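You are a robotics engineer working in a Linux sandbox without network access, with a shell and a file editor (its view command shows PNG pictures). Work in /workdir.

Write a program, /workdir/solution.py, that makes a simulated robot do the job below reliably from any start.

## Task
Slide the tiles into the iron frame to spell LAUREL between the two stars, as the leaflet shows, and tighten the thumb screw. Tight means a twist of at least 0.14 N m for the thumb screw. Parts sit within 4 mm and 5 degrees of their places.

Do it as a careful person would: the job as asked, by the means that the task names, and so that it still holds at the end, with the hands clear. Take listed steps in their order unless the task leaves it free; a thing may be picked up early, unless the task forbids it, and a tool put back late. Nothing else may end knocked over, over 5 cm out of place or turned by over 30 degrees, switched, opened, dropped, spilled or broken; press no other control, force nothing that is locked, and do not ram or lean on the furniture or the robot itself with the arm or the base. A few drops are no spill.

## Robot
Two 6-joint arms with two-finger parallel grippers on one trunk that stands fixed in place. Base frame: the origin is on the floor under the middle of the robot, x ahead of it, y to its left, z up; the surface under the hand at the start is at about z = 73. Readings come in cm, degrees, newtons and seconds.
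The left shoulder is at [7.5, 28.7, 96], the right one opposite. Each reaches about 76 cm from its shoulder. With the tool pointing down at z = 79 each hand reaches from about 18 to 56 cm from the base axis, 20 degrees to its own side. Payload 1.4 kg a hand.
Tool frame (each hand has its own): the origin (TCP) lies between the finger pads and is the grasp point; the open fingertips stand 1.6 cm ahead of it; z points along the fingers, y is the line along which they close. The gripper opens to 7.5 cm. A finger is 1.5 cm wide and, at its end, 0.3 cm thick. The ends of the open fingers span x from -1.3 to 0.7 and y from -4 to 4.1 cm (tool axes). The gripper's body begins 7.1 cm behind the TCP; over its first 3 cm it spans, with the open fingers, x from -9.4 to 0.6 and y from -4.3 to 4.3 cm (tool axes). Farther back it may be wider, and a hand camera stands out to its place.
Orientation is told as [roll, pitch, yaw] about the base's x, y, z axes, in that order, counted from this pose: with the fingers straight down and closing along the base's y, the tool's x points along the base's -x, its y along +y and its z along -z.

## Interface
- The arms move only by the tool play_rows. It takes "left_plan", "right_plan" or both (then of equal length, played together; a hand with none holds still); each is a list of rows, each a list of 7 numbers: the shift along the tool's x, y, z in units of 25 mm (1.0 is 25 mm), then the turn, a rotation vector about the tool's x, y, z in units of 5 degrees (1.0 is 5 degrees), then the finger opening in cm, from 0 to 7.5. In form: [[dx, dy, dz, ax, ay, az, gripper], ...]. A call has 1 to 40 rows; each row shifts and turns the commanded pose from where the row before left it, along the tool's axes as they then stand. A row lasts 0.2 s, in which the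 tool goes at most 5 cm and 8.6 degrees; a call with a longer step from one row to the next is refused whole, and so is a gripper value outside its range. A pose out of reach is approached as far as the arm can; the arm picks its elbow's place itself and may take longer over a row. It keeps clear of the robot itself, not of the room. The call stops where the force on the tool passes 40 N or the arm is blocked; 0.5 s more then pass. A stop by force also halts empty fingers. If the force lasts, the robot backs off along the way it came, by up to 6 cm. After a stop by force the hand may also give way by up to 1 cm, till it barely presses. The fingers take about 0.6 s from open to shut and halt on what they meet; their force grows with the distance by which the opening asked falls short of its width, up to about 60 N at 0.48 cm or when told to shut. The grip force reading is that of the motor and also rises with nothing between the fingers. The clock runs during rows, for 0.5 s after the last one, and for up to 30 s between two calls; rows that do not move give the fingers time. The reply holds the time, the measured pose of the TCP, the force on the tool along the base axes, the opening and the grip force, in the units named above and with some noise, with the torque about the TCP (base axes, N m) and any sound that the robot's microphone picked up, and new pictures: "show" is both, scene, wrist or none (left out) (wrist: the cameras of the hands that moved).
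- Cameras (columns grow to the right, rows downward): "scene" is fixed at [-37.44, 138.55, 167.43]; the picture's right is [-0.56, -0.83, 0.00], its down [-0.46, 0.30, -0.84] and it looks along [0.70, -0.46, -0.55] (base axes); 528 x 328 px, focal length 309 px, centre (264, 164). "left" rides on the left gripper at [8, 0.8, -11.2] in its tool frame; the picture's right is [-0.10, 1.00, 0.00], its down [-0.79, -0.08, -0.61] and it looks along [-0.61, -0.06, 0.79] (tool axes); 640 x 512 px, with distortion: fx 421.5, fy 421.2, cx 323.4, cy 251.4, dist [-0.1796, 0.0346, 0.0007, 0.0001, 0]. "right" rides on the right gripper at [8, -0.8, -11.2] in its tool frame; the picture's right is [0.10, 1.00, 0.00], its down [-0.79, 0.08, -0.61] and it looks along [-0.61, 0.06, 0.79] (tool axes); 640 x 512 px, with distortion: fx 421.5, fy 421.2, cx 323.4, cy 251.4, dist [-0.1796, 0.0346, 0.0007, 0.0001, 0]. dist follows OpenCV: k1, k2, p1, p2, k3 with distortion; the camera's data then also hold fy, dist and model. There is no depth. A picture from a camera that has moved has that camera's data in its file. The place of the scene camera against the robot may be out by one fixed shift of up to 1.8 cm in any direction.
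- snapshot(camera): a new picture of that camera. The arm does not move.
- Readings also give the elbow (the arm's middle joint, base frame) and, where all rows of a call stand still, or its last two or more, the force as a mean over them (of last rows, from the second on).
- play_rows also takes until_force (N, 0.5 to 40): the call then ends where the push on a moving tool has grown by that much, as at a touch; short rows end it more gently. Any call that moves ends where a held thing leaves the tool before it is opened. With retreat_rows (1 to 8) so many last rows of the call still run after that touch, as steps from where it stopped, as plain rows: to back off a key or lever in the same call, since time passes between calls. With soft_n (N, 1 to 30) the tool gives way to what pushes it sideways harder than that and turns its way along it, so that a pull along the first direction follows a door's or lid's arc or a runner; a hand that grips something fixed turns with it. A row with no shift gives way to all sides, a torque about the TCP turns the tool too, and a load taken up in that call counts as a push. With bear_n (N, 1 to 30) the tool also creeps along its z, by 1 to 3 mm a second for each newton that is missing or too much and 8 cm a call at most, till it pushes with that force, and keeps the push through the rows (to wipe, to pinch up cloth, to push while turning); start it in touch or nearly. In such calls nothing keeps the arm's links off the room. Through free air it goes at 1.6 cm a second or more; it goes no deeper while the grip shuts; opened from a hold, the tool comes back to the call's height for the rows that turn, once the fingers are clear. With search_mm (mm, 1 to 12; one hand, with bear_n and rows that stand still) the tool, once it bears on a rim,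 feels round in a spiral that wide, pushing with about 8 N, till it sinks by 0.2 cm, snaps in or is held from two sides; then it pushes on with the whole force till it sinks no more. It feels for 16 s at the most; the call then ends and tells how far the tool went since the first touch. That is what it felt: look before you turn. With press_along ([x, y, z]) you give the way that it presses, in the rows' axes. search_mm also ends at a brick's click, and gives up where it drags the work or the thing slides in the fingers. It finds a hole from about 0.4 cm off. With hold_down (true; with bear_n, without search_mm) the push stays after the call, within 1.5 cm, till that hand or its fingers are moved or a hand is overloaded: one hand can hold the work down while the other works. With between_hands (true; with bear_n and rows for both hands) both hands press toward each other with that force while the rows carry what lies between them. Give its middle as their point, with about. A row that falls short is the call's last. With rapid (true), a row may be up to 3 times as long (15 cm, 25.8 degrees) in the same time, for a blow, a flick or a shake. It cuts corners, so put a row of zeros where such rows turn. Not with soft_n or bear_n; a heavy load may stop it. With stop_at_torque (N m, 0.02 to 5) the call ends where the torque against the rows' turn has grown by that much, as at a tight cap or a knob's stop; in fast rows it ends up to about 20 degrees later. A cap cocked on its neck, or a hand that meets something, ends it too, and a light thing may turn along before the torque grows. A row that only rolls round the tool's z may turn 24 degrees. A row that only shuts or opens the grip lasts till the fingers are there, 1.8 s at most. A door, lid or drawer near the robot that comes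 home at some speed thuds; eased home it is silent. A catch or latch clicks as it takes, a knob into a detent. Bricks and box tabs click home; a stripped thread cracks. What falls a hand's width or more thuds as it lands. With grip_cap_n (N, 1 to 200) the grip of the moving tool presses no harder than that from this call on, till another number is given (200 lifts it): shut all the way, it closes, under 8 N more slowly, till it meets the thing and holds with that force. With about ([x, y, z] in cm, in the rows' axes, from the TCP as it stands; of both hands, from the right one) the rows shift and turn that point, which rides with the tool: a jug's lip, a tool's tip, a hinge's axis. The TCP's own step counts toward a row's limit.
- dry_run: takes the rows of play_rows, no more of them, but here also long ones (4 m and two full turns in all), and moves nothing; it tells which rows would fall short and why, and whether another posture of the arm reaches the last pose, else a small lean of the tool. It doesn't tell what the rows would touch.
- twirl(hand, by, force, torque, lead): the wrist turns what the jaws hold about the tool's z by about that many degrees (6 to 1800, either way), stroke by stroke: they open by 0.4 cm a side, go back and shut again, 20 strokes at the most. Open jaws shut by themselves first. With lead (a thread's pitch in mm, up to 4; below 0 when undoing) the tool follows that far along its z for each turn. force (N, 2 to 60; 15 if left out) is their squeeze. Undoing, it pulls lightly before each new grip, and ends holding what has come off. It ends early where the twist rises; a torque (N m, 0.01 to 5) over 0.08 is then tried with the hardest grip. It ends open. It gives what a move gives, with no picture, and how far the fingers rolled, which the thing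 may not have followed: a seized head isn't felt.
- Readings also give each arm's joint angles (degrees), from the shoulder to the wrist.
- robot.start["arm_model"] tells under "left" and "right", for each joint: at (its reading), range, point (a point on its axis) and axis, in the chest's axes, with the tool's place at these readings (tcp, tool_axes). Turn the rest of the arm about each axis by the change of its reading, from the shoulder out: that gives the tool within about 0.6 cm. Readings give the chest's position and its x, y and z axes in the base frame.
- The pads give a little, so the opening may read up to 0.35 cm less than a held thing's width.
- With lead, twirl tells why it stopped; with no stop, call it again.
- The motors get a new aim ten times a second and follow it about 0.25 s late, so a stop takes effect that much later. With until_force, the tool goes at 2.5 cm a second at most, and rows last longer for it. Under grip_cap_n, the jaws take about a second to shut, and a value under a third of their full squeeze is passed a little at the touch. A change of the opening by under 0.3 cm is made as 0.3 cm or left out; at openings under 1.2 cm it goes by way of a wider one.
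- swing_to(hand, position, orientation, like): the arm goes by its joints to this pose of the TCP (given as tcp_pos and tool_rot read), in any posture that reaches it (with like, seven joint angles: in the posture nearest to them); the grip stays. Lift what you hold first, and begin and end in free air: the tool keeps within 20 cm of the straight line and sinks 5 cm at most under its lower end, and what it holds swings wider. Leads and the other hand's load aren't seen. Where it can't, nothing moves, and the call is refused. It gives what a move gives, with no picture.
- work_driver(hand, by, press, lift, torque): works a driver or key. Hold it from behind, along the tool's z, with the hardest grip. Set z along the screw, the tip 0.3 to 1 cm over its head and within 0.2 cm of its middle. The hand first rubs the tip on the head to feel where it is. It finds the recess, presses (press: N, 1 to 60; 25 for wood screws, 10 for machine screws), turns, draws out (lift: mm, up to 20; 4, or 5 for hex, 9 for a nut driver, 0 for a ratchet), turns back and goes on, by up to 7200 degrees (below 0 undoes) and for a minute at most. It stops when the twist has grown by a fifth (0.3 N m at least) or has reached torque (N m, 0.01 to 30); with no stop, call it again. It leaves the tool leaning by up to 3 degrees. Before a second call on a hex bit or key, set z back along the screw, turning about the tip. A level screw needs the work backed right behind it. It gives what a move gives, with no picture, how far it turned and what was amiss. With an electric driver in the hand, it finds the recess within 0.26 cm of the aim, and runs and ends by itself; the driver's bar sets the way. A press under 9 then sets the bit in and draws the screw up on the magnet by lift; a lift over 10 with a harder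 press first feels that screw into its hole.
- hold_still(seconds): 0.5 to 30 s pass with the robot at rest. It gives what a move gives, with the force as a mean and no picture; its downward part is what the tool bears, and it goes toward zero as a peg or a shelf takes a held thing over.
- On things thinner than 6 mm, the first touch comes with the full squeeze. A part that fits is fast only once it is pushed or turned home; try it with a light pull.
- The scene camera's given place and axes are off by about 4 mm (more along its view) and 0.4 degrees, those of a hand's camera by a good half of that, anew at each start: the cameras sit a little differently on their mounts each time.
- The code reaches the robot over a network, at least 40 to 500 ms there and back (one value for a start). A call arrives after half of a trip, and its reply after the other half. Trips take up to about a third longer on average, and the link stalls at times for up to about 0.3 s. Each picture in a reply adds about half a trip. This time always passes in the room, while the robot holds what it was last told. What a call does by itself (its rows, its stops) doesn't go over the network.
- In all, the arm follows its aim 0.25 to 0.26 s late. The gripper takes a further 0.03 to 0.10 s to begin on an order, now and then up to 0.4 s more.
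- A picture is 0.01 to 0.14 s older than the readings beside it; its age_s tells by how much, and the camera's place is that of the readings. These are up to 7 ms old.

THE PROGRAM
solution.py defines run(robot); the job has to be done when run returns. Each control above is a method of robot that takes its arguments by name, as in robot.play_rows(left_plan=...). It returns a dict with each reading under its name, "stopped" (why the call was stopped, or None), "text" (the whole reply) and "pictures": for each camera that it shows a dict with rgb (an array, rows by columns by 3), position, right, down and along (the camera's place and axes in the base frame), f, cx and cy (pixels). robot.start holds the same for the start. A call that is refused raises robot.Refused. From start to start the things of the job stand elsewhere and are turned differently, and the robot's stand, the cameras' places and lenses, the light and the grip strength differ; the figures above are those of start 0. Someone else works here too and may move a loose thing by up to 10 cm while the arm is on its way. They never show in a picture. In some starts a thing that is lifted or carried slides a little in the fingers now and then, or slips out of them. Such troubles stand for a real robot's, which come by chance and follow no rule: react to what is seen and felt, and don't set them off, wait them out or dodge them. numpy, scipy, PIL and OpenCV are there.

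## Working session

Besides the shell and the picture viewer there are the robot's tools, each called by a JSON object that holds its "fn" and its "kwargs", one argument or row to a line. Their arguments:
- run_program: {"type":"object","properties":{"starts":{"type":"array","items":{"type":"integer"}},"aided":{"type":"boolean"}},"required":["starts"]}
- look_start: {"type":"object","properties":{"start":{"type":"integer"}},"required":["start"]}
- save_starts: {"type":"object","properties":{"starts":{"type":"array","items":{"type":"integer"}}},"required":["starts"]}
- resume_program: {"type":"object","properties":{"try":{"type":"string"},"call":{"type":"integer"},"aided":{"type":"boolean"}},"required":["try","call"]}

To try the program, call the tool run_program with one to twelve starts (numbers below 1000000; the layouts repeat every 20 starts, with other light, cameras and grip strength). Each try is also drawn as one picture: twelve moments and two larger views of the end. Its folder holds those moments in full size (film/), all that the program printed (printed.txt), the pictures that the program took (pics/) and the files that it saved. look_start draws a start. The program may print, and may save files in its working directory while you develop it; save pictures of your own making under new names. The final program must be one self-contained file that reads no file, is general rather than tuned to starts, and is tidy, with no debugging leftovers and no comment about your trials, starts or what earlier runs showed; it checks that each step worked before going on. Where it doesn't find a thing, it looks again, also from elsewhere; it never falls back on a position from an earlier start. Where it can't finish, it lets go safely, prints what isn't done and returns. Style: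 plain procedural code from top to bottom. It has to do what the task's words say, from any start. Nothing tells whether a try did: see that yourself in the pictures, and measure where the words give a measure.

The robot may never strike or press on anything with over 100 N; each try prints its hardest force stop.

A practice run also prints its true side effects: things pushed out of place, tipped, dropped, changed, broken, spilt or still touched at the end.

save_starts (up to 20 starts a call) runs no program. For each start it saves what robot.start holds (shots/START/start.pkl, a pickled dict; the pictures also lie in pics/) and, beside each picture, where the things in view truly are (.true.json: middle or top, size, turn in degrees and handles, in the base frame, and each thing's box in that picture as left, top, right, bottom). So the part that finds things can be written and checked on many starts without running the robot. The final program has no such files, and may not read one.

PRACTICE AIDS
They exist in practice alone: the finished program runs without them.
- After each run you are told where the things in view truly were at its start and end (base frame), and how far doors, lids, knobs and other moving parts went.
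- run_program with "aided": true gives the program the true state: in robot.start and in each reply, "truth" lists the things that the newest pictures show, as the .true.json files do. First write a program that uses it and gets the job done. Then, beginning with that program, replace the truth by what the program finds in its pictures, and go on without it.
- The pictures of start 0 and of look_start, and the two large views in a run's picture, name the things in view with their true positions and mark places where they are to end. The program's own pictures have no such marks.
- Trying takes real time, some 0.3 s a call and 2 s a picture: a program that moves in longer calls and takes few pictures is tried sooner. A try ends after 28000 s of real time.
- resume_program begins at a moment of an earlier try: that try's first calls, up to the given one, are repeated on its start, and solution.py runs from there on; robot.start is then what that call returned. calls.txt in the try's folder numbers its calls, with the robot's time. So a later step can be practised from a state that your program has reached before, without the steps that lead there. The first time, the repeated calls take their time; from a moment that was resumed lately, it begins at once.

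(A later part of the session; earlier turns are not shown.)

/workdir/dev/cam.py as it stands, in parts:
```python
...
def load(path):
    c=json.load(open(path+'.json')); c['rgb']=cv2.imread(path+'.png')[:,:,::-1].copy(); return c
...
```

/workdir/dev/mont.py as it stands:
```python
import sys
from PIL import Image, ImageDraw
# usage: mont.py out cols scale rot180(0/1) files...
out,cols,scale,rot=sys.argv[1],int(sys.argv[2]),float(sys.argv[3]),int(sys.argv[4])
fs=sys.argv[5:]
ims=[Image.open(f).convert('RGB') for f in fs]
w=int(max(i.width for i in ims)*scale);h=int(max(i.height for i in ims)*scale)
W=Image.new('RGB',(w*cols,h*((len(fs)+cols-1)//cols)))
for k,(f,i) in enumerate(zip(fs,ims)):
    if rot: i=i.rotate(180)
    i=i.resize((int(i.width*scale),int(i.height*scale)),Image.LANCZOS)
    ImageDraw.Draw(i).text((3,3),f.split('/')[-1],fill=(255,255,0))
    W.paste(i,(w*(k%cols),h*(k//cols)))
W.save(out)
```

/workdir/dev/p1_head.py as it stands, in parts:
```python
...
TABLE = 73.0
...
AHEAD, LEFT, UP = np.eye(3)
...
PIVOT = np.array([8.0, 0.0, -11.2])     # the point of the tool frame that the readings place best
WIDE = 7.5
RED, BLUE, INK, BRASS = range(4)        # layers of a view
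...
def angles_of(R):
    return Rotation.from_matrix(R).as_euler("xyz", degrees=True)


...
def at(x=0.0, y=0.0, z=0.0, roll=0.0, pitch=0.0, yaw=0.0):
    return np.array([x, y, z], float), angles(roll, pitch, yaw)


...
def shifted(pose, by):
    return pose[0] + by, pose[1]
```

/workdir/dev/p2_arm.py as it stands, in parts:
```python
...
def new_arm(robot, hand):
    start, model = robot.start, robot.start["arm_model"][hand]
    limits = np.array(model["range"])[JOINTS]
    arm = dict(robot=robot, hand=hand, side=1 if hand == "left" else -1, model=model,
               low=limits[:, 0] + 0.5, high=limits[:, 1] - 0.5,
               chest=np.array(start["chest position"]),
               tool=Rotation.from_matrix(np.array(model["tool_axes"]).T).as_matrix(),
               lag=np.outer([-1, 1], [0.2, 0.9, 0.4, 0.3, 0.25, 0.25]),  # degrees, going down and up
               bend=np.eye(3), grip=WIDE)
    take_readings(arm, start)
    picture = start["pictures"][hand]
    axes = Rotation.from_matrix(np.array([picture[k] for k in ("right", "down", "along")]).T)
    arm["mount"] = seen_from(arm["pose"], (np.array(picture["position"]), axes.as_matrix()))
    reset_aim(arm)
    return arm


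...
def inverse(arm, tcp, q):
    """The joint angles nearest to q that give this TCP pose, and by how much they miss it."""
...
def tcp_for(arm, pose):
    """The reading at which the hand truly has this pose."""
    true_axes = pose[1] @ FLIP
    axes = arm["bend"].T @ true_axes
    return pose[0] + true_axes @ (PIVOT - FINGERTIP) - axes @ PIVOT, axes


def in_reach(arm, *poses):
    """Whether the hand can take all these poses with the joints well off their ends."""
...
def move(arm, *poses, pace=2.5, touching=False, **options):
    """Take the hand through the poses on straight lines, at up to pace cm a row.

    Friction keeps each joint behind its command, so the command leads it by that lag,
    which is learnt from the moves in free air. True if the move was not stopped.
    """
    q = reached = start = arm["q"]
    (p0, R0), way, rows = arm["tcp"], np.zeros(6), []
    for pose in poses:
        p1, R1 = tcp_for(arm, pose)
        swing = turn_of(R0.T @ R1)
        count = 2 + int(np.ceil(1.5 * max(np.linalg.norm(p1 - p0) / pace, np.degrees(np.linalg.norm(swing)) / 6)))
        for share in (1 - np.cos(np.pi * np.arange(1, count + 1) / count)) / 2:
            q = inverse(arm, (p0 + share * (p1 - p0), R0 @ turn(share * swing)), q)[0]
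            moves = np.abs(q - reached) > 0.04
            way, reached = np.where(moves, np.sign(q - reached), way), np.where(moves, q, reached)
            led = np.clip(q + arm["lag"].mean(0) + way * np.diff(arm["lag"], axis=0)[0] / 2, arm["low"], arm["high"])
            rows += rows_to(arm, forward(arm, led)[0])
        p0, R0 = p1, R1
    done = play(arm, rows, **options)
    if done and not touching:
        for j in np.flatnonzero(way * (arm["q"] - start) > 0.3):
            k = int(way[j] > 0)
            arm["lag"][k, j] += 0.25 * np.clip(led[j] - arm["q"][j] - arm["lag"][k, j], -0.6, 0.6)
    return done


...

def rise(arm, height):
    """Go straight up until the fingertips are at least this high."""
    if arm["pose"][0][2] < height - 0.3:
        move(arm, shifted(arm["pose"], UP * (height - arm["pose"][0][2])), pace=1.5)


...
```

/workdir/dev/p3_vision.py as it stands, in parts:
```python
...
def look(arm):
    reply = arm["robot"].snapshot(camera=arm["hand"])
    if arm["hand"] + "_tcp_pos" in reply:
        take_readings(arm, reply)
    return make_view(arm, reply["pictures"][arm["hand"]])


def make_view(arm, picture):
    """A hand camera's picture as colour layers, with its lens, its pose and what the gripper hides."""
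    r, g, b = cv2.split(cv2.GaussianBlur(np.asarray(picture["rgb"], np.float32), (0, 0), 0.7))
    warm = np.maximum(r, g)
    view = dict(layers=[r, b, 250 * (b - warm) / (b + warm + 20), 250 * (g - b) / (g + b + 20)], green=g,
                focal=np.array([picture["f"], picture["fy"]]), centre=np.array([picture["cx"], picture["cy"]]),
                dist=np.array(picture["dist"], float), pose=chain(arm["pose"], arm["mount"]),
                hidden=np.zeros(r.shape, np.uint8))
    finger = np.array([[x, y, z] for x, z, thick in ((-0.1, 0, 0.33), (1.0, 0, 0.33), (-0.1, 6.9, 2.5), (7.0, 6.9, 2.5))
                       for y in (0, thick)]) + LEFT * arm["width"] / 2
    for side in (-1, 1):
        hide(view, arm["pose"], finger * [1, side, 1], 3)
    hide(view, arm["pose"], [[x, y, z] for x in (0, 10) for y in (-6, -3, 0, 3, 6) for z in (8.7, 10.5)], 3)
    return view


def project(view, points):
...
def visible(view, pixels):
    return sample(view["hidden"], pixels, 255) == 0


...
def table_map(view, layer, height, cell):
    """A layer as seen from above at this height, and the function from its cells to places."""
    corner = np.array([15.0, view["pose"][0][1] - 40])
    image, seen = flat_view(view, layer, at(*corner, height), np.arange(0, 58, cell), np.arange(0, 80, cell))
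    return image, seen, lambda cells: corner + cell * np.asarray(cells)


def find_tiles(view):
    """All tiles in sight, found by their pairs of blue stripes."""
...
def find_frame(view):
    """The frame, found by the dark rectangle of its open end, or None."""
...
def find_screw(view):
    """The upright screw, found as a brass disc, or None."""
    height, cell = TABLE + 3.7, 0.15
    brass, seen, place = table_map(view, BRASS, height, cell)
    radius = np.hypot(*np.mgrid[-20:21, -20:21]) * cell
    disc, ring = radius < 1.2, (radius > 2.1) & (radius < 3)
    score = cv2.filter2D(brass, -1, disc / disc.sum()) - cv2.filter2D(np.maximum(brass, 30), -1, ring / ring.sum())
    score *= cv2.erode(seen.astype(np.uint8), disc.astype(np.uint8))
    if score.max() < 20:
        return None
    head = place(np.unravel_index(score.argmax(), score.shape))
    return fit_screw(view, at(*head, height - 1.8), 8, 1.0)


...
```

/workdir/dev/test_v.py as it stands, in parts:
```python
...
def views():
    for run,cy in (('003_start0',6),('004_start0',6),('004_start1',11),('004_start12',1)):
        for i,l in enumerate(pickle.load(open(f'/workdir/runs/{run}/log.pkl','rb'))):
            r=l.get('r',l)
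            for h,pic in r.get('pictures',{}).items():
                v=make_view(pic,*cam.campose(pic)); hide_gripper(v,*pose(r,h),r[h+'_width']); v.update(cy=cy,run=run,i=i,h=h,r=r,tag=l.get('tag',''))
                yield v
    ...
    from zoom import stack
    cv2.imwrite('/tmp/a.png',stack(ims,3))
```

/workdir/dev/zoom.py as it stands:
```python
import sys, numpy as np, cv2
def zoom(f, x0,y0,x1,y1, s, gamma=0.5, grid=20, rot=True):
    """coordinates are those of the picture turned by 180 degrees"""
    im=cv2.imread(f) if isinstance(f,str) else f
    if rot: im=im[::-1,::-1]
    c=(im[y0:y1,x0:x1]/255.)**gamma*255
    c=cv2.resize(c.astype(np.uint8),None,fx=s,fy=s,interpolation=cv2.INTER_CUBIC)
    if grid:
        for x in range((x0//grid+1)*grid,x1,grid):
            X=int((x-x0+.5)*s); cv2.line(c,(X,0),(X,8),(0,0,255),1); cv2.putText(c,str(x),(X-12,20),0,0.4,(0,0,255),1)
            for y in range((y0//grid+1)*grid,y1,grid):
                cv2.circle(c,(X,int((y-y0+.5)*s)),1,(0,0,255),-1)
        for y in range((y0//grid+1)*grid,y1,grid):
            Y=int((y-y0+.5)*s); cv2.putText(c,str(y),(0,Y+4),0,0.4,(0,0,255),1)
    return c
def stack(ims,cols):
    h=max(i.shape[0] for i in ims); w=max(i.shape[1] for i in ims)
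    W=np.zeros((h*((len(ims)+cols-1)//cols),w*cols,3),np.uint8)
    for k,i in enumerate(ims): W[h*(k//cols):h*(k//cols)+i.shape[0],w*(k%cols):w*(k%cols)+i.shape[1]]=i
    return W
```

```bash
cd /workdir; cat shots/0/pics/*left*.true.json | head -100; ls shots/0 shots/0/pics; cat runs/003_start0/printed.txt | head -60
```

```text
{"time_s": 0.0, "things": [{"name": "star tile", "centre": [56.1, 27.5, 75.6], "size": [3.5, 7.5, 0.7], "yaw": -88.0, "tilt": 0, "foot_top_z": [75.3, 76.0]}, {"name": "letter l tile", "centre": [45.4, -15.5, 75.6], "size": [3.5, 7.5, 0.7], "yaw": -93.0, "tilt": 0, "foot_top_z": [75.3, 76.0], "box": [97, 238, 148, 292]}, {"name": "letter a tile", "centre": [56.1, -22.5, 75.6], "size": [3.5, 7.5, 0.7], "yaw": -89.0, "tilt": 0, "foot_top_z": [75.3, 76.0], "box": [86, 309, 117, 336]}, {"name": "letter u tile", "centre": [45.4, 34.5, 75.6], "size": [3.5, 7.5, 0.7], "yaw": 88.0, "tilt": 0, "foot_top_z": [75.3, 76.0], "box": [532, 176, 578, 239]}, {"name": "letter r tile", "centre": [56.1, -15.5, 75.6], "size": [3.5, 7.5, 0.7], "yaw": -92.0, "tilt": 0, "foot_top_z": [75.3, 76.0]}, {"name": "letter e tile", "centre": [45.4, -22.5, 75.6], "size": [3.5, 7.5, 0.7], "yaw": -87.0, "tilt": 0, "foot_top_z": [75.3, 76.0], "box": [44, 245, 100, 299]}, {"name": "letter l tile", "centre": [56.1, 34.5, 75.6], "size": [3.5, 7.5, 0.7], "yaw": 91.0, "tilt": 0, "foot_top_z": [75.3, 76.0], "box": [526, 252, 556, 287]}, {"name": "star tile", "centre": [45.4, 27.5, 75.6], "size": [3.5, 7.5, 0.7], "yaw": -91.0, "tilt": 0, "foot_top_z": [75.3, 76.0], "box": [478, 183, 518, 245]}, {"name": "iron frame", "centre": [46.9, 6.0, 75.3], "size": [30.4, 14.7, 1.7], "yaw": -90.0, "tilt": 0, "foot_top_z": [74.5, 76.2], "box": [165, 192, 437, 295]}, {"name": "tile work board", "centre":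 [55.4, 6.0, 74.2], "size": [66.0, 32.0, 2.5], "yaw": -90.0, "tilt": 0, "foot_top_z": [73.0, 75.5], "box": [24, 149, 597, 371]}]}shots/0:
pics
start.pkl

shots/0/pics:
000_left.json
000_left.png
000_left.true.json
000_right.json
000_right.png
000_right.true.json
000_scene.json
000_scene.png
000_scene.true.json
want [28, 35, 100] [0, 0, 0] got [27.77, 35.05, 100.07] [0.4, 0.4, 0.1] None [-10.7, -0.8, 0.0, 100.8, 80.3, 90.4, -10.6] 2.8
want [50, -35, 100] [0, -45, 0] got [49.83, -35.24, 100.39] [0.1, -45.1, 0.2] None [-8.5, 6.9, 0.0, 100.7, 27.6, 83.7, -6.2] 5.6
want [62, -33, 100] [0, -45, 0] got [62.24, -32.92, 100.14] [-0.1, -45.6, 0.1] None [-3.5, 35.0, 0.0, 63.2, 36.3, 87.6, -2.5] 7.6
want [64, -28, 93] [0, -45, 0] got [64.04, -27.88, 93.32] [0.4, -45.0, -0.4] None [2.4, 40.5, 0.0, 69.4, 25.2, 91.6, 2.0] 9.2
want [64, -42, 93] [0, -45, 0] got [63.51, -42.16, 92.86] [-0.6, -44.7, -0.1] None [-13.7, 43.4, 0.0, 65.2, 27.5, 81.0, -9.8] 11.3
want [60, -22, 86] [0, -30, 0] got [59.98, -21.76, 85.77] [0.5, -30.0, 0.5] None [9.2, 48.2, 0.0, 66.5, 35.5, 93.8, 7.6] 13.9
want [64, -20, 81] [0, -30, 10] got [64.3, -20.3, 81.19] [-0.2, -30.4, 9.1] None [9.5, 64.0, 0.0, 47.6, 37.9, 90.4, 0.4] 15.5
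want [60, -19, 78.5] [0, -35, 10] got [59.86, -19.04, 77.69] [0.2, -34.2, 10.3] None [11.6, 52.4, 0.0, 79.9, 13.4, 90.5, 1.0] 16.9
want [56, -16, 82] [0, -20, 0] got [56.15, -15.91, 83.14] [0.6, -21.0, 0.1] None [16.1, 52.6, 0.0, 62.3, 44.8, 95.1, 15.0] 18.6
want [47, -16, 82] [0, -10, 0] got [46.71, -16.28, 80.79] [-1.3, -8.6, 0.1] None [18.3, 44.6, 0.0, 81.6, 46.1, 93.9, 18.1] 20.4
want [47, -9, 82] [0, -10, 0] got [46.99, -8.95, 82.89] [0.8, -10.5, -0.1] None [26.2, 47.5, 0.0, 71.1, 51.5, 93.9, 25.9] 22.0
want [49, -7, 79] [0, -10, 0] got [49.04, -6.88, 79.19] [0.5, -10.2, 0.0] None [27.3, 58.0, 0.0, 60.3, 52.3, 94.2, 27.0] 23.4
want [44, -7, 79] [0, -30, 0] got [43.79, -7.14, 78.13] [-1.0, -28.9, 0.5] None [34.5, 37.0, 0.0, 104.7, 14.3, 106.6, 30.8] 25.1
want [47, -7, 80] [0, -15, 50] got [47.14, -6.71, 80.82] [-0.9, -16.0, 49.9] None [29.7, 46.9, 0.0, 77.6, 40.1, 85.4, -19.5] 27.8
want [47, -7, 80] [0, -25, 90] got [46.98, -7.06, 79.64] [0.6, -24.7, 89.8] None [25.9, 46.8, 0.0, 80.7, 41.6, 67.7, -61.8] 30.0
want [47, -7, 80] [0, -10, -50] got [46.98, -6.93, 80.36] [0.7, -9.5, -49.8] None [27.4, 51.6, 0.0, 69.4, 56.1, 99.1, 76.9] 35.2
want [47, -7, 80] [0, -10, 0] got [47.17, -7.37, 80.11] [-0.5, -10.1, -0.8] None [28.1, 52.9, 0.0, 67.9, 50.6, 95.3, 28.5] 37.8
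step [0, 0, 0, 0, 0, 0, 7.5] got [47.17, -7.37, 80.11] [-0.5, -10.1, -0.8] [-1.1, 0.2, -0.5] [28.1, 52.9, 0.0, 67.9, 50.6, 95.3, 28.5] 38.6
step [0, 0, 0, 0, 0, 0, 7.5] got [47.17, -7.36, 80.11] [-0.5, -10.1, -0.8] [-0.6, -0.3, 0.7] [28.1, 52.9, 0.0, 67.9, 50.6, 95.3, 28.5] 39.4
step [0, 0, 0, 0, 0, 0, 7.5] got [47.16, -7.36, 80.1] [-0.5, -10.1, -0.8] [-1.4, -0.7, 0.4] [28.1, 52.9, 0.0, 67.9, 50.6, 95.3, 28.5] 40.2
step [0, 0.02, 0, 0, 0, 0, 7.5] got [47.12, -7.31, 80.01] [-0.6, -10.0, -0.7] [-0.4, -2.2, 0.7] [28.2, 53.0, 0.0, 67.9, 50.6, 95.3, 28.5] 41.0
step [0, 0.02, 0, 0, 0, 0, 7.5] got [47.12, -7.3, 80.02] [-0.5, -10.0, -0.7] [-3.2, -0.7, -0.6] [28.2, 53.0, 0.0, 67.9, 50.6, 95.3, 28.5] 41.8
step [0, 0.02, 0, 0, 0, 0, 7.5] got [47.23, -7.22, 79.97] [-0.5, -10.1, -0.7] [-2.3, -1.9, 0.6] [28.2, 53.3, 0.0, 67.4, 50.6, 95.3, 28.5] 42.5
step [0, 0.02, 0, 0, 0, 0, 7.5] got [47.18, -7.1, 79.96] [-0.5, -10.1, -0.5] [-1.6, -1.6, 0.3] [28.4, 53.3, 0.0, 67.4, 50.6, 95.3, 28.6] 43.3
step [0, 0.02, 0, 0, 0, 0, 7.5] got [47.18, -7.1, 79.96] [-0.5, -10.1, -0.5] [-1.1, -1.1, -0.3] [28.4, 53.3, 0.0, 67.4, 50.6, 95.3, 28.6] 44.1
step [0, 0.02, 0, 0, 0, 0, 7.5] got [47.19, -7.06, 80.03] [-0.5, -10.2, -0.5] [-1.8, -1.2, -0.1] [28.4, 53.3, 0.0, 67.2, 50.8, 95.3, 28.6] 44.9
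step [0, 0.02, 0, 0, 0, 0, 7.5] got [47.22, -7.02, 79.98] [-0.5, -10.2, -0.5] [-2.8, -1.9, 1.1] [28.5, 53.4, 0.0, 67.1, 50.8, 95.3, 28.6] 45.7
step [0, 0.02, 0, 0, 0, 0, 7.5] got [47.22, -7.02, 79.98] [-0.5, -10.2, -0.5] [-2.2, -1.5, -0.5] [28.5, 53.4, 0.0, 67.1, 50.8, 95.3, 28.6] 46.5
step [0, 0.02, 0, 0, 0, 0, 7.5] got [47.16, -6.9, 80.01] [-0.5, -10.2, -0.4] [-1.7, -2.1, 0.8] [28.6, 53.4, 0.0, 67.0, 50.8, 95.3, 28.6] 47.2
step [0, 0.02, 0, 0, 0, 0, 7.5] got [47.16, -6.9, 80.0] [-0.4, -10.2, -0.4] [-2.8, -1.6, 0.6] [28.6, 53.5, 0.0, 67.0, 50.8, 95.3, 28.6] 48.0
step [0, 0.02, 0, 0, 0, 0, 7.5] got [47.22, -6.83, 79.95] [-0.4, -10.2, -0.3] [-1.7, -0.9, 0.0] [28.7, 53.6, 0.0, 66.8, 50.8, 95.3, 28.6] 48.8
step [0, 0.02, 0, 0, 0, 0, 7.5] got [47.23, -6.83, 79.95] [-0.4, -10.2, -0.3] [-1.7, -1.3, 0.2] [28.7, 53.6, 0.0, 66.8, 50.8, 95.3, 28.6] 49.6
step [0, -0.02, 0, 0, 0, 0, 7.5] got [47.23, -6.82, 79.95] [-0.4, -10.2, -0.3] [-2.7, -1.2, 0.5] [28.7, 53.6, 0.0, 66.8, 50.8, 95.3, 28.6] 50.4
step [0, -0.02, 0, 0, 0, 0, 7.5] got [47.22, -6.82, 79.96] [-0.4, -10.2, -0.3] [-2.1, -2.0, 0.9] [28.7, 53.6, 0.0, 66.8, 50.8, 95.3, 28.6] 51.2
step [0, -0.02, 0, 0, 0, 0, 7.5] got [47.23, -6.82, 79.96] [-0.4, -10.2, -0.3] [-0.6, -1.1, 1.2] [28.7, 53.6, 0.0, 66.8, 50.8, 95.3, 28.6] 51.9
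step [0, -0.02, 0, 0, 0, 0, 7.5] got [47.23, -6.82, 79.96] [-0.4, -10.2, -0.3] [0.4, -0.1, 0.3] [28.7, 53.6, 0.0, 66.8, 50.8, 95.3, 28.6] 52.7
step [0, -0.02, 0, 0, 0, 0, 7.5] got [47.24, -6.85, 79.96] [-0.4, -10.2, -0.4] [0.6, -1.1, 0.8] [28.6, 53.6, 0.0, 66.8, 50.8, 95.3, 28.6] 53.5
step [0, -0.02, 0, 0, 0, 0, 7.5] got [47.24, -6.85, 79.95] [-0.4, -10.2, -0.4] [-0.5, 0.0, 1.0] [28.6, 53.6, 0.0, 66.8, 50.8, 95.3, 28.6] 54.3
step [0, -0.02, 0, 0, 0, 0, 7.5] got [47.25, -6.88, 79.96] [-0.4, -10.2, -0.4] [-0.8, -0.6, -1.0] [28.6, 53.6, 0.0, 66.8, 50.8, 95.3, 28.6] 55.1
step [0, -0.02, 0, 0, 0, 0, 7.5] got [47.25, -6.88, 79.95] [-0.4, -10.2, -0.4] [0.4, -0.3, 0.1] [28.6, 53.6, 0.0, 66.8, 50.8, 95.3, 28.6] 55.9
step [0, -0.02, 0, 0, 0, 0, 7.5] got [47.24, -6.89, 79.94] [-0.4, -10.2, -0.4] [0.1, -0.4, 0.7] [28.6, 53.6, 0.0, 66.8, 50.8, 95.3, 28.6] 56.6
step [0, -0.02, 0, 0, 0, 0, 7.5] got [47.17, -6.97, 79.85] [-0.5, -10.0, -0.4] [1.0, 0.9, 0.7] [28.5, 53.6, 0.0, 67.1, 50.7, 95.3, 28.6] 57.4
step [0, -0.02, 0, 0, 0, 0, 7.5] got [47.16, -6.98, 79.85] [-0.5, -10.0, -0.4] [0.7, 0.9, -0.3] [28.5, 53.6, 0.0, 67.1, 50.7, 95.3, 28.6] 58.2
step [0, -0.02, 0, 0, 0, 0, 7.5] got [47.18, -7.02, 79.84] [-0.5, -10.0, -0.5] [1.5, 1.2, 1.1] [28.5, 53.6, 0.0, 67.1, 50.7, 95.3, 28.6] 59.0
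step [0.04, 0, 0, 0, 0, 0, 7.5] got [46.98, -7.15, 79.61] [-0.7, -9.7, -0.4] [1.3, 0.2, 0.4] [28.5, 53.6, 0.0, 67.7, 50.6, 95.3, 28.6] 59.8
step [0.04, 0, 0, 0, 0, 0, 7.5] got [46.95, -7.17, 79.56] [-0.7, -9.6, -0.4] [1.2, 1.6, 0.1] [28.5, 53.6, 0.0, 67.8, 50.5, 95.3, 28.6] 60.6
step [0.04, 0, 0, 0, 0, 0, 7.5] got [46.78, -7.18, 79.39] [-0.8, -9.5, -0.3] [1.5, 1.1, 0.0] [28.5, 53.6, 0.0, 68.2, 50.3, 95.3, 28.6] 61.4
step [0.04, 0, 0, 0, 0, 0, 7.5] got [46.5, -7.3, 79.1] [-1.1, -9.1, -0.3] [2.0, 1.0, -1.0] [28.6, 53.6, 0.0, 69.0, 50.0, 95.3, 28.6] 62.1
step [0.04, 0, 0, 0, 0, 0, 7.5] got [46.4, -7.33, 79.0] [-1.1, -9.0, -0.3] [1.9, 1.6, 0.1] [28.6, 53.5, 0.0, 69.5, 49.7, 95.3, 28.6] 62.9
step [0.04, 0, 0, 0, 0, 0, 7.5] got [46.31, -7.36, 78.98] [-1.1, -9.0, -0.3] [2.0, 2.0, -1.1] [28.6, 53.2, 0.0, 69.9, 49.4, 95.3, 28.6] 63.7
step [0.04, 0, 0, 0, 0, 0, 7.5] got [46.29, -7.34, 78.98] [-1.1, -9.0, -0.2] [1.6, 1.5, -0.1] [28.7, 53.2, 0.0, 69.9, 49.4, 95.3, 28.6] 64.5
step [0.04, 0, 0, 0, 0, 0, 7.5] got [46.15, -7.39, 78.96] [-1.1, -9.0, -0.2] [3.1, 1.2, -0.3] [28.7, 52.9, 0.0, 70.6, 49.1, 95.3, 28.6] 65.3
step [0.04, 0, 0, 0, 0, 0, 7.5] got [46.15, -7.4, 78.94] [-1.1, -9.0, -0.2] [2.8, 0.4, -0.3] [28.7, 52.9, 0.0, 70.6, 49.1, 95.3, 28.6] 66.0
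step [0.04, 0, 0, 0, 0, 0, 7.5] got [46.01, -7.47, 78.96] [-1.1, -9.0, -0.2] [1.5, 1.1, 0.0] [28.7, 52.5, 0.0, 71.3, 48.8, 95.3, 28.6] 66.8
step [-0.04, 0, 0, 0, 0, 0, 7.5] got [46.01, -7.48, 78.94] [-1.1, -9.0, -0.2] [1.1, 0.4, 0.1] [28.7, 52.6, 0.0, 71.3, 48.8, 95.3, 28.6] 67.6
step [-0.04, 0, 0, 0, 0, 0, 7.5] got [46.04, -7.46, 78.98] [-1.1, -9.0, -0.2] [-0.6, -1.0, -0.2] [28.7, 52.6, 0.0, 71.2, 48.8, 95.3, 28.6] 68.4
step [-0.04, 0, 0, 0, 0, 0, 7.5] got [46.21, -7.39, 79.15] [-0.9, -9.3, -0.2] [-1.3, -0.8, -0.9] [28.6, 52.6, 0.0, 70.8, 49.0, 95.3, 28.6] 69.2
step [-0.04, 0, 0, 0, 0, 0, 7.5] got [46.49, -7.27, 79.41] [-0.7, -9.7, -0.3] [-1.1, -0.5, -0.3] [28.6, 52.6, 0.0, 70.1, 49.2, 95.3, 28.6] 70.0
step [-0.04, 0, 0, 0, 0, 0, 7.5] got [46.52, -7.29, 79.42] [-0.7, -9.7, -0.3] [-1.9, -0.5, 0.9] [28.6, 52.6, 0.0, 70.0, 49.2, 95.3, 28.6] 70.7
step [-0.04, 0, 0, 0, 0, 0, 7.5] got [46.74, -7.24, 79.67] [-0.5, -10.0, -0.4] [-2.1, -0.8, 0.2] [28.5, 52.6, 0.0, 69.5, 49.5, 95.3, 28.6] 71.5
```

```bash
cd /workdir; python dev/mont.py /tmp/m.png 3 0.9 1 runs/003_start0/pics/{006,008,009,010,012,013,014,016,017}_right.png
```

```text
(no output)
```

View /tmp/m.png

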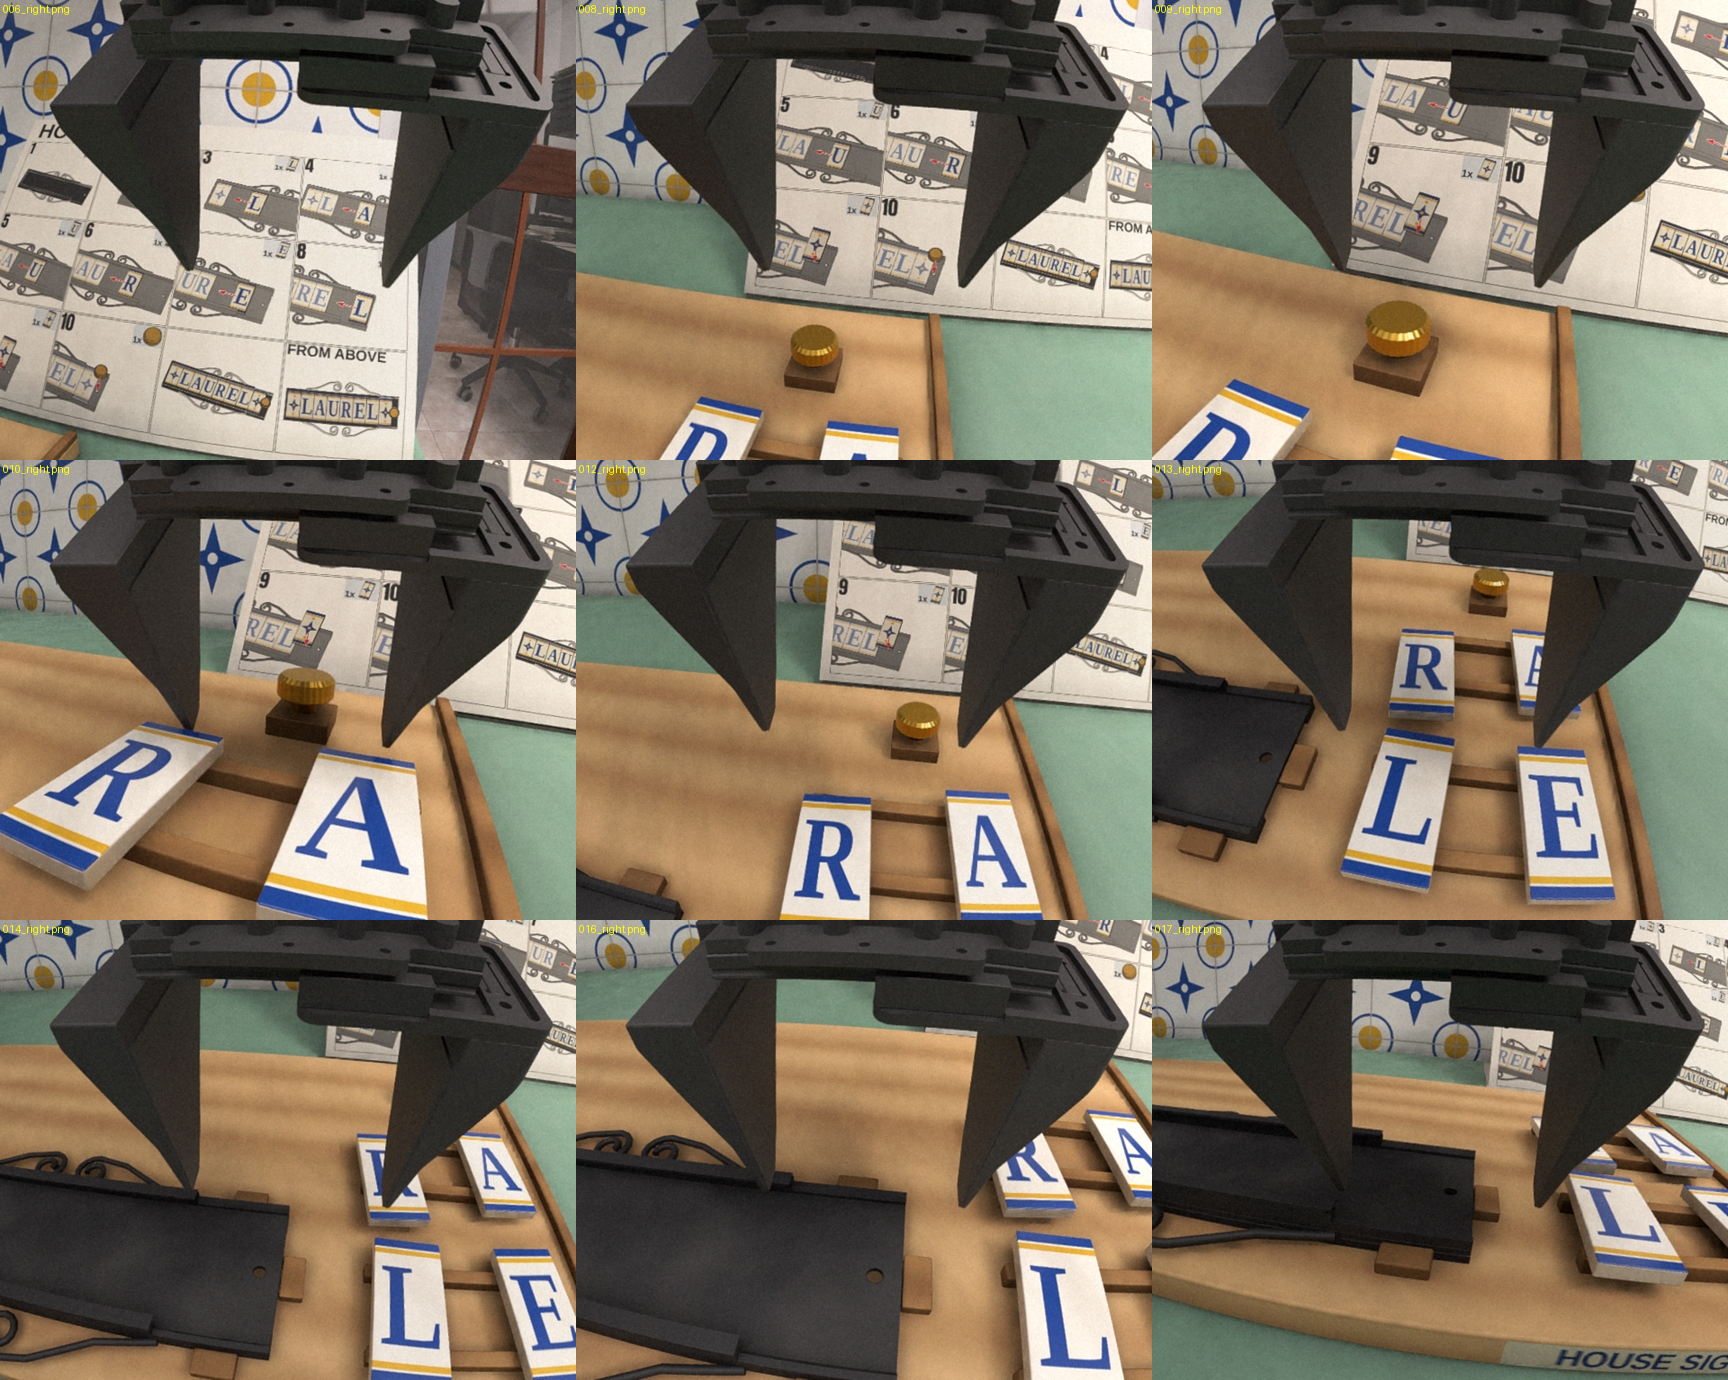

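```bash
cd /workdir; cat > dev/env.py <<'EOF'
import sys,pickle,time,json,glob; sys.path.insert(0,'/workdir/dev')
import os
src=''.join(open(f'/workdir/dev/{f}.py').read() for f in ('p1_head','p2_arm','p3_vision','p4_job') if os.path.exists(f'/workdir/dev/{f}.py'))
exec(src)
np.set_printoptions(precision=2,suppress=True,linewidth=170)
class Fake:
    class Refused(Exception): pass
    def swing_to(s,**k): return s.start
    def snapshot(s,camera): return s.cur
def fake(st):
    rb=Fake(); rb.start=pickle.load(open(f'/workdir/shots/{st}/start.pkl','rb'))
    return rb,{h:new_arm(rb,h) for h in ('left','right')}
def overlay(view,rgb,items):
    im=np.ascontiguousarray(rgb[:,:,::-1]).copy()
    s=4; im=cv2.resize(im,None,fx=s,fy=s,interpolation=cv2.INTER_CUBIC)
    for pose,shape in items:
        e=shape(pose[1].T@(view['pose'][0]-pose[0])); px=project(view,pose[0]+e[:,:3]@pose[1].T)
        for u,ok in zip(px,visible(view,px)): cv2.circle(im,tuple(np.round((u+.5)*s-.5).astype(int)),2,(0,255,0) if ok else (0,0,255),-1)
    return im
EOF
cat > /tmp/t.py <<'EOF'
exec(open('/workdir/dev/env.py').read())
from zoom import stack
ims=[]
for run,st,cy in (('004_start0',0,6),('004_start1',1,11),('004_start12',12,1),('003_start0',0,6)):
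    rb,arms=fake(st)
    for i,l in enumerate(pickle.load(open(f'/workdir/runs/{run}/log.pkl','rb'))):
        r=l.get('r',l)
        if 'right' not in r.get('pictures',{}) or l.get('tag') in ('small','side'): continue
        rb.cur=r; v=look(arms['right']); S=find_screw(v)
        T=r['truth']; T=T['things'] if isinstance(T,dict) else T
        ts=[t for t in T if 'screw' in t['name']]
        if S:
            eye=v['pose'][0]; true=np.array([64.4,cy-25,76.7]); head=S[0]+S[1][:,2]*1.8
            d=np.linalg.norm(true-eye)
            print(run,i,'dist true %.1f fit %.1f ratio %.3f'%(d,np.linalg.norm(head-eye),np.linalg.norm(head-eye)/d),'angle',np.degrees(np.arccos((eye-true)[2]/d)).round(), ts[:1] if i==5 else '')
            if d<21:
                u=(project(v,head)[0]*4).astype(int); im=overlay(v,r['pictures']['right']['rgb'],[(S,screw_shape)])
                c=im[max(0,u[1]-220):u[1]+180,max(0,u[0]-200):u[0]+200][::-1,::-1]
                ims.append(((c/255.)**0.6*255).astype(np.uint8))
                b=cv2.resize(v['layers'][BRASS],None,fx=4,fy=4)[max(0,u[1]-220):u[1]+180,max(0,u[0]-200):u[0]+200][::-1,::-1]
                ims.append(np.repeat(np.clip(b*1.2,0,255).astype(np.uint8)[:,:,None],3,2))
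cv2.imwrite('/tmp/a.png',stack(ims[:12],4))
rb,arms=fake(0); R=arms['right']
for y in (-5,0,5,10,15,20,23.5):
    ok=[(roll,p) for roll in range(0,60,5) for p in (15,20,25,30,35) if in_reach(R,at(46.9,y,75.4,roll=roll,pitch=-p))]
    print(y,ok[:14])
print(R['low'],R['high'])
EOF
python /tmp/t.py
```

```text
004_start0 5 dist true 40.3 fit 43.7 ratio 1.085 angle 48.0 [{'name': 'thumb screw', 'centre': [64.4, -19.0, 76.1], 'size': [2.8, 2.8, 2.4], 'yaw': -90.0, 'tilt': 0, 'foot_top_z': [74.9, 77.3]}]
004_start0 6 dist true 23.1 fit 25.0 ratio 1.080 angle 58.0 
004_start0 7 dist true 32.6 fit 35.7 ratio 1.097 angle 66.0 
004_start1 5 dist true 40.4 fit 43.3 ratio 1.072 angle 48.0 [{'name': 'thumb screw', 'centre': [64.4, -14.0, 76.1], 'size': [2.8, 2.8, 2.4], 'yaw': -90.0, 'tilt': 0, 'foot_top_z': [74.9, 77.3]}]
004_start1 6 dist true 23.3 fit 24.3 ratio 1.044 angle 58.0 
004_start1 7 dist true 32.6 fit 35.1 ratio 1.075 angle 66.0 
004_start12 5 dist true 40.6 fit 43.8 ratio 1.079 angle 48.0 [{'name': 'thumb screw', 'centre': [64.4, -24.0, 76.1], 'size': [2.8, 2.8, 2.4], 'yaw': -90.0, 'tilt': 0, 'foot_top_z': [74.9, 77.3]}]
004_start12 6 dist true 23.3 fit 24.5 ratio 1.054 angle 58.0 
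004_start12 7 dist true 32.8 fit 35.1 ratio 1.072 angle 66.0 
003_start0 1 dist true 41.9 fit 45.7 ratio 1.090 angle 52.0 
003_start0 5 dist true 22.8 fit 24.2 ratio 1.063 angle 50.0 [{'name': 'thumb screw', 'centre': [64.4, -19.0, 76.1], 'size': [2.8, 2.8, 2.4], 'yaw': -90.0, 'tilt': 0, 'foot_top_z': [74.9, 77.3]}]
003_start0 6 dist true 16.5 fit 17.4 ratio 1.054 angle 52.0 
003_start0 7 dist true 18.3 fit 19.6 ratio 1.071 angle 72.0 
003_start0 8 dist true 24.3 fit 25.6 ratio 1.056 angle 55.0 
003_start0 9 dist true 30.7 fit 33.2 ratio 1.082 angle 63.0 
003_start0 15 dist true 33.6 fit 36.6 ratio 1.089 angle 67.0 
003_start0 98 dist true 33.9 fit 36.6 ratio 1.078 angle 60.0 
003_start0 99 dist true 44.4 fit 48.4 ratio 1.090 angle 49.0 
-5 [(0, 15), (0, 20), (0, 25), (0, 30), (0, 35), (5, 15), (5, 20), (5, 25), (5, 30), (5, 35), (10, 15), (10, 20), (10, 25), (10, 30)]
0 [(0, 15), (0, 20), (0, 25), (0, 30), (0, 35), (5, 15), (5, 20), (5, 25), (5, 30), (5, 35), (10, 15), (10, 20), (10, 25), (10, 30)]
5 [(0, 15), (0, 20), (0, 25), (0, 30), (0, 35), (5, 15), (5, 20), (5, 25), (5, 30), (5, 35), (10, 15), (10, 20), (10, 25), (10, 30)]
10 [(0, 25), (0, 30), (0, 35), (5, 20), (5, 25), (5, 30), (5, 35), (10, 20), (10, 25), (10, 30), (10, 35), (15, 15), (15, 20), (15, 25)]
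15 [(5, 35), (10, 30), (10, 35), (15, 25), (15, 30), (15, 35), (20, 20), (20, 25), (20, 30), (20, 35), (25, 15), (25, 20), (25, 25), (25, 30)]
20 [(15, 35), (20, 30), (20, 35), (25, 25), (25, 30), (25, 35), (30, 25), (30, 30), (30, 35), (35, 20), (35, 25), (35, 30), (35, 35), (40, 15)]
23.5 [(25, 35), (30, 30), (30, 35), (35, 30), (35, 35), (40, 25), (40, 30), (40, 35), (45, 20), (45, 25), (45, 30), (45, 35), (50, 15), (50, 20)]
[-147.5  -87.5    2.5  -87.5    2.5 -117.5] [172.5 117.5 174.5  87.5 177.5 117.5]
```

View /tmp/a.png

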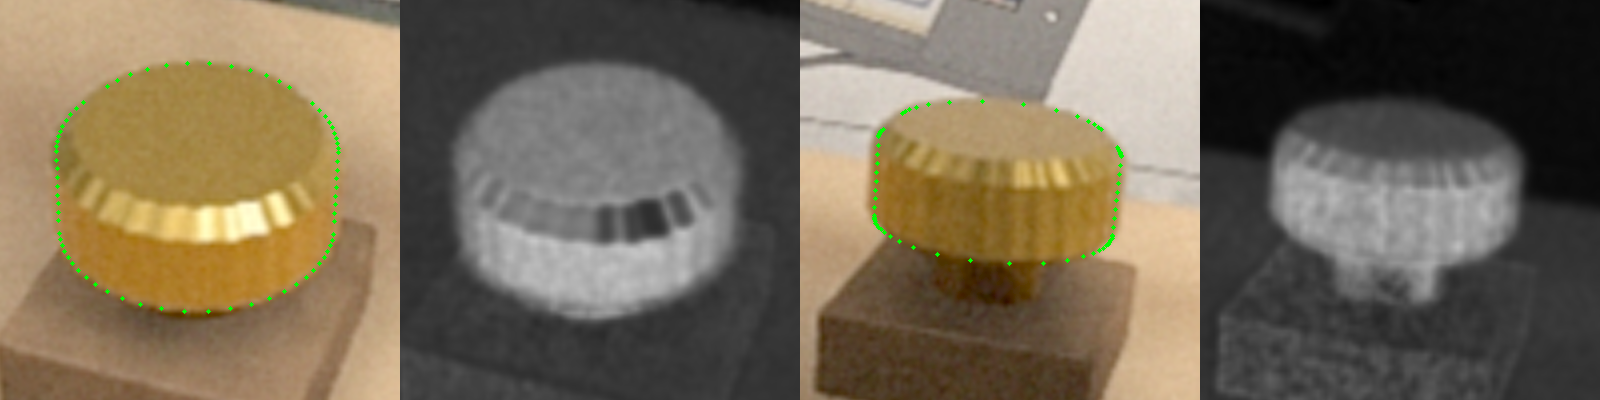

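```bash
cd /workdir; python - <<'EOF'
import re
p='dev/p2_arm.py'; s=open(p).read()
old=s[s.index('    q = reached = start = arm["q"]'):s.index('            moves = np.abs(q - reached)')]
new='''    q = reached = start = arm["q"]
    way, rows = np.zeros(6), []
    corners = [np.r_[p, angles_of(R)] for p, R in (arm["pose"], *poses)]
    for a, b in zip(corners, corners[1:]):
        count = 1 + int(np.ceil(1.5 * max(np.linalg.norm((b - a)[:3]) / pace, np.linalg.norm((b - a)[3:]) / 6)))
        for share in (1 - np.cos(np.pi * np.arange(1, count + 1) / count)) / 2:
            q = inverse(arm, tcp_for(arm, at(*(a + share * (b - a)))), q)[0]
'''
s=s.replace(old,new).replace("        p0, R0 = p1, R1\n","")
old=s[s.index('def rise(arm'):]
new='''def travel(arm, goal, height, pace=3.0):
    """Go up until the fingertips are at least this high, then across, then down to the goal."""
    here, there = (shifted(pose, UP * max(0, height - pose[0][2])) for pose in (arm["pose"], goal))
    return move(arm, *[here] * (arm["pose"][0][2] < height - 0.3), there, *[goal] * (goal[0][2] < height), pace=pace)


def rise(arm, by):
    return move(arm, shifted(arm["pose"], by * UP), pace=1.0)


def park(arm):
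    home = at(24, 28 * arm["side"], TABLE + 17)
    if np.linalg.norm(arm["pose"][0] - home[0]) > 3:
        travel(arm, home, CLEAR, pace=4)
'''
s=s.replace(old,new); open(p,'w').write(s)
p='dev/p3_vision.py'; s=open(p).read()
s=s.replace("250 * (g - b) / (g + b + 20)]","g - 1.45 * b]")
open(p,'w').write(s)
EOF
sed -i 's/^SCREW_HEAD = .*/SCREW_HEAD = ((1.16, 2.4), (1.35, 2.2), (1.35, 1.27))  # rims as (radius, height)/' dev/p1_head.py
sed -i 's/^WIDE = 7.5/WIDE = 7.5\nCLEAR = TABLE + 7                       # empty fingers pass over everything at this height/' dev/p1_head.py
python /tmp/t.py | cut -c1-70 | head -20
```

```text
004_start0 5 dist true 40.3 fit 41.4 ratio 1.027 angle 48.0 [{'name': 
004_start1 5 dist true 40.4 fit 41.3 ratio 1.023 angle 48.0 [{'name': 
004_start1 6 dist true 23.3 fit 23.7 ratio 1.017 angle 58.0 
004_start1 7 dist true 32.6 fit 33.5 ratio 1.027 angle 66.0 
004_start12 5 dist true 40.6 fit 41.6 ratio 1.024 angle 48.0 [{'name':
004_start12 6 dist true 23.3 fit 23.4 ratio 1.004 angle 58.0 
004_start12 7 dist true 32.8 fit 33.2 ratio 1.012 angle 66.0 
003_start0 5 dist true 22.8 fit 23.1 ratio 1.014 angle 50.0 [{'name': 
003_start0 6 dist true 16.5 fit 16.7 ratio 1.013 angle 52.0 
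003_start0 15 dist true 33.6 fit 34.6 ratio 1.027 angle 67.0 
003_start0 97 dist true 33.9 fit 35.4 ratio 1.043 angle 60.0 
003_start0 98 dist true 33.9 fit 34.6 ratio 1.019 angle 60.0 
003_start0 99 dist true 44.4 fit 45.8 ratio 1.032 angle 49.0 
-5 [(0, 15), (0, 20), (0, 25), (0, 30), (0, 35), (5, 15), (5, 20), (5,
0 [(0, 15), (0, 20), (0, 25), (0, 30), (0, 35), (5, 15), (5, 20), (5, 
5 [(0, 15), (0, 20), (0, 25), (0, 30), (0, 35), (5, 15), (5, 20), (5, 
10 [(0, 25), (0, 30), (0, 35), (5, 20), (5, 25), (5, 30), (5, 35), (10
15 [(5, 35), (10, 30), (10, 35), (15, 25), (15, 30), (15, 35), (20, 20
20 [(15, 35), (20, 30), (20, 35), (25, 25), (25, 30), (25, 35), (30, 2
23.5 [(25, 35), (30, 30), (30, 35), (35, 30), (35, 35), (40, 25), (40,
```

```bash
cd /workdir; python - <<'EOF'
p='dev/p3_vision.py'; s=open(p).read()
s=s.replace('''    brass, seen, place = table_map(view, BRASS, height, cell)
''','''    brass, seen, place = table_map(view, BRASS, height, cell)
    brass = 250 * brass / (table_map(view, RED, height, cell)[0] + 20)
''').replace("np.maximum(brass, 30), -1","np.maximum(brass, -20), -1")
open(p,'w').write(s)
EOF
sed -i 's/^SCREW_HEAD = .*/SCREW_HEAD = ((1.15, 2.4), (1.335, 2.2), (1.335, 1.28))  # rims as (radius, height)/' dev/p1_head.py
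python /tmp/t.py | cut -c1-62 | head -20
cat > /tmp/t2.py <<'EOF'
exec(open('/workdir/dev/env.py').read())
for st in range(20):
    rb,arms=fake(st); rb.cur=rb.start
    for h in arms:
        v=look(arms[h]); S=find_screw(v); T=find_tiles(v); F=find_frame(v)
        tr=[t for t in json.load(open(f'/workdir/shots/{st}/pics/000_{h}.true.json'))['things'] if 'screw' in t['name']]
        print(st,h[0],arms[h]['pose'][0].round(),'S',S and S[0].round(1),[(t['centre'],'box' in t) for t in tr],''.join(t[0] for t in T),F and F[0].round(1))
EOF
python /tmp/t2.py
```

```text
004_start0 5 dist true 40.3 fit 41.1 ratio 1.019 angle 48.0 [{
004_start0 6 dist true 23.1 fit 23.4 ratio 1.012 angle 58.0 
004_start0 7 dist true 32.6 fit 33.1 ratio 1.017 angle 66.0 
004_start1 5 dist true 40.4 fit 41.0 ratio 1.014 angle 48.0 [{
004_start1 6 dist true 23.3 fit 23.4 ratio 1.007 angle 58.0 
004_start1 7 dist true 32.6 fit 33.2 ratio 1.016 angle 66.0 
004_start12 5 dist true 40.6 fit 41.1 ratio 1.013 angle 48.0 [
004_start12 6 dist true 23.3 fit 23.2 ratio 0.994 angle 58.0 
004_start12 7 dist true 32.8 fit 32.8 ratio 1.000 angle 66.0 
003_start0 1 dist true 41.9 fit 42.7 ratio 1.020 angle 52.0 
003_start0 5 dist true 22.8 fit 22.8 ratio 1.004 angle 50.0 [{
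003_start0 6 dist true 16.5 fit 16.5 ratio 1.004 angle 52.0 
003_start0 7 dist true 18.3 fit 18.5 ratio 1.013 angle 72.0 
003_start0 8 dist true 24.3 fit 24.5 ratio 1.010 angle 55.0 
003_start0 9 dist true 30.7 fit 31.0 ratio 1.010 angle 63.0 
003_start0 15 dist true 33.6 fit 34.2 ratio 1.016 angle 67.0 
003_start0 97 dist true 33.9 fit 34.9 ratio 1.029 angle 60.0 
003_start0 98 dist true 33.9 fit 34.3 ratio 1.010 angle 60.0 
003_start0 99 dist true 44.4 fit 45.4 ratio 1.022 angle 49.0 
-5 [(0, 15), (0, 20), (0, 25), (0, 30), (0, 35), (5, 15), (5, 
0 l [ 25.   9. 100.] S None [] U None
0 r [ 26. -46.  94.] S None [] L None
1 l [ 29.  15. 101.] S None [] *L None
1 r [ 28. -44.  97.] S None [] L None
2 l [30. 14. 97.] S None [] UL [ 47.1 -10.   75.9]
2 r [ 26. -46.  97.] S None [] L None
3 l [25. 47. 98.] S None []  None
3 r [ 26. -46. 100.] S None []  None
4 l [ 25.  47. 100.] S None []  None
4 r [ 26. -46.  94.] S [ 43.3 -22.   78.7] []  None
5 l [ 25.  47. 101.] S None []  None
5 r [ 26. -46. 100.] S None [] L [ 47.4 -10.1  73.9]
6 l [31. 12. 95.] S None [([64.4, -19.0, 76.1], False)] *L None
6 r [ 26. -46.  97.] S None [([64.4, -19.0, 76.1], False)]  None
7 l [28. 17. 97.] S None [] L None
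7 r [ 27. -44.  94.] S None []  None
8 l [33. 20. 97.] S None [] L [47.9 -4.6 75.5]
8 r [ 27. -44.  94.] S None [] L None
9 l [28. 17. 98.] S None [] L None
9 r [ 27. -44.  94.] S None [] L None
10 l [25. 47. 97.] S None [([64.4, -19.0, 76.1], False)]  None
10 r [ 26. -46.  95.] S None [([64.4, -19.0, 76.1], False)] L None
11 l [25. 47. 95.] S None []  None
11 r [ 26. -46.  94.] S None [] L None
12 l [27. 45. 95.] S None [([64.4, -24.0, 76.1], False)]  None
12 r [ 25. -47.  94.] S None [([64.4, -24.0, 76.1], False)]  None
13 l [24. 49. 98.] S None []  None
13 r [ 28. -44.  94.] S None []  None
14 l [25. 47. 95.] S None []  None
14 r [ 26. -46.  94.] S None [] L None
15 l [26.  7. 99.] S None [([64.4, -24.0, 76.1], False)] L None
15 r [ 33. -20.  95.] S [ 65.1 -25.6  73.7] [([64.4, -24.0, 76.1], True)] L [ 46.9 -14.6  74.7]
16 l [24. 49. 95.] S None []  None
16 r [ 27. -44.  98.] S [ 51.1 -15.1  76.2] []  None
17 l [25. 47. 94.] S None [([64.4, -19.0, 76.1], False)]  None
17 r [ 26. -45.  98.] S None [([64.4, -19.0, 76.1], False)] L None
18 l [24. 49. 95.] S None [([64.4, -14.0, 76.1], True)]  None
18 r [ 28. -44.  94.] S None [([64.4, -14.0, 76.1], False)] L None
19 l [30. 13. 95.] S None [([64.4, -19.0, 76.1], True)] L [ 45.1 -10.9  74.7]
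19 r [ 26. -46.  95.] S None [([64.4, -19.0, 76.1], False)] L None
```

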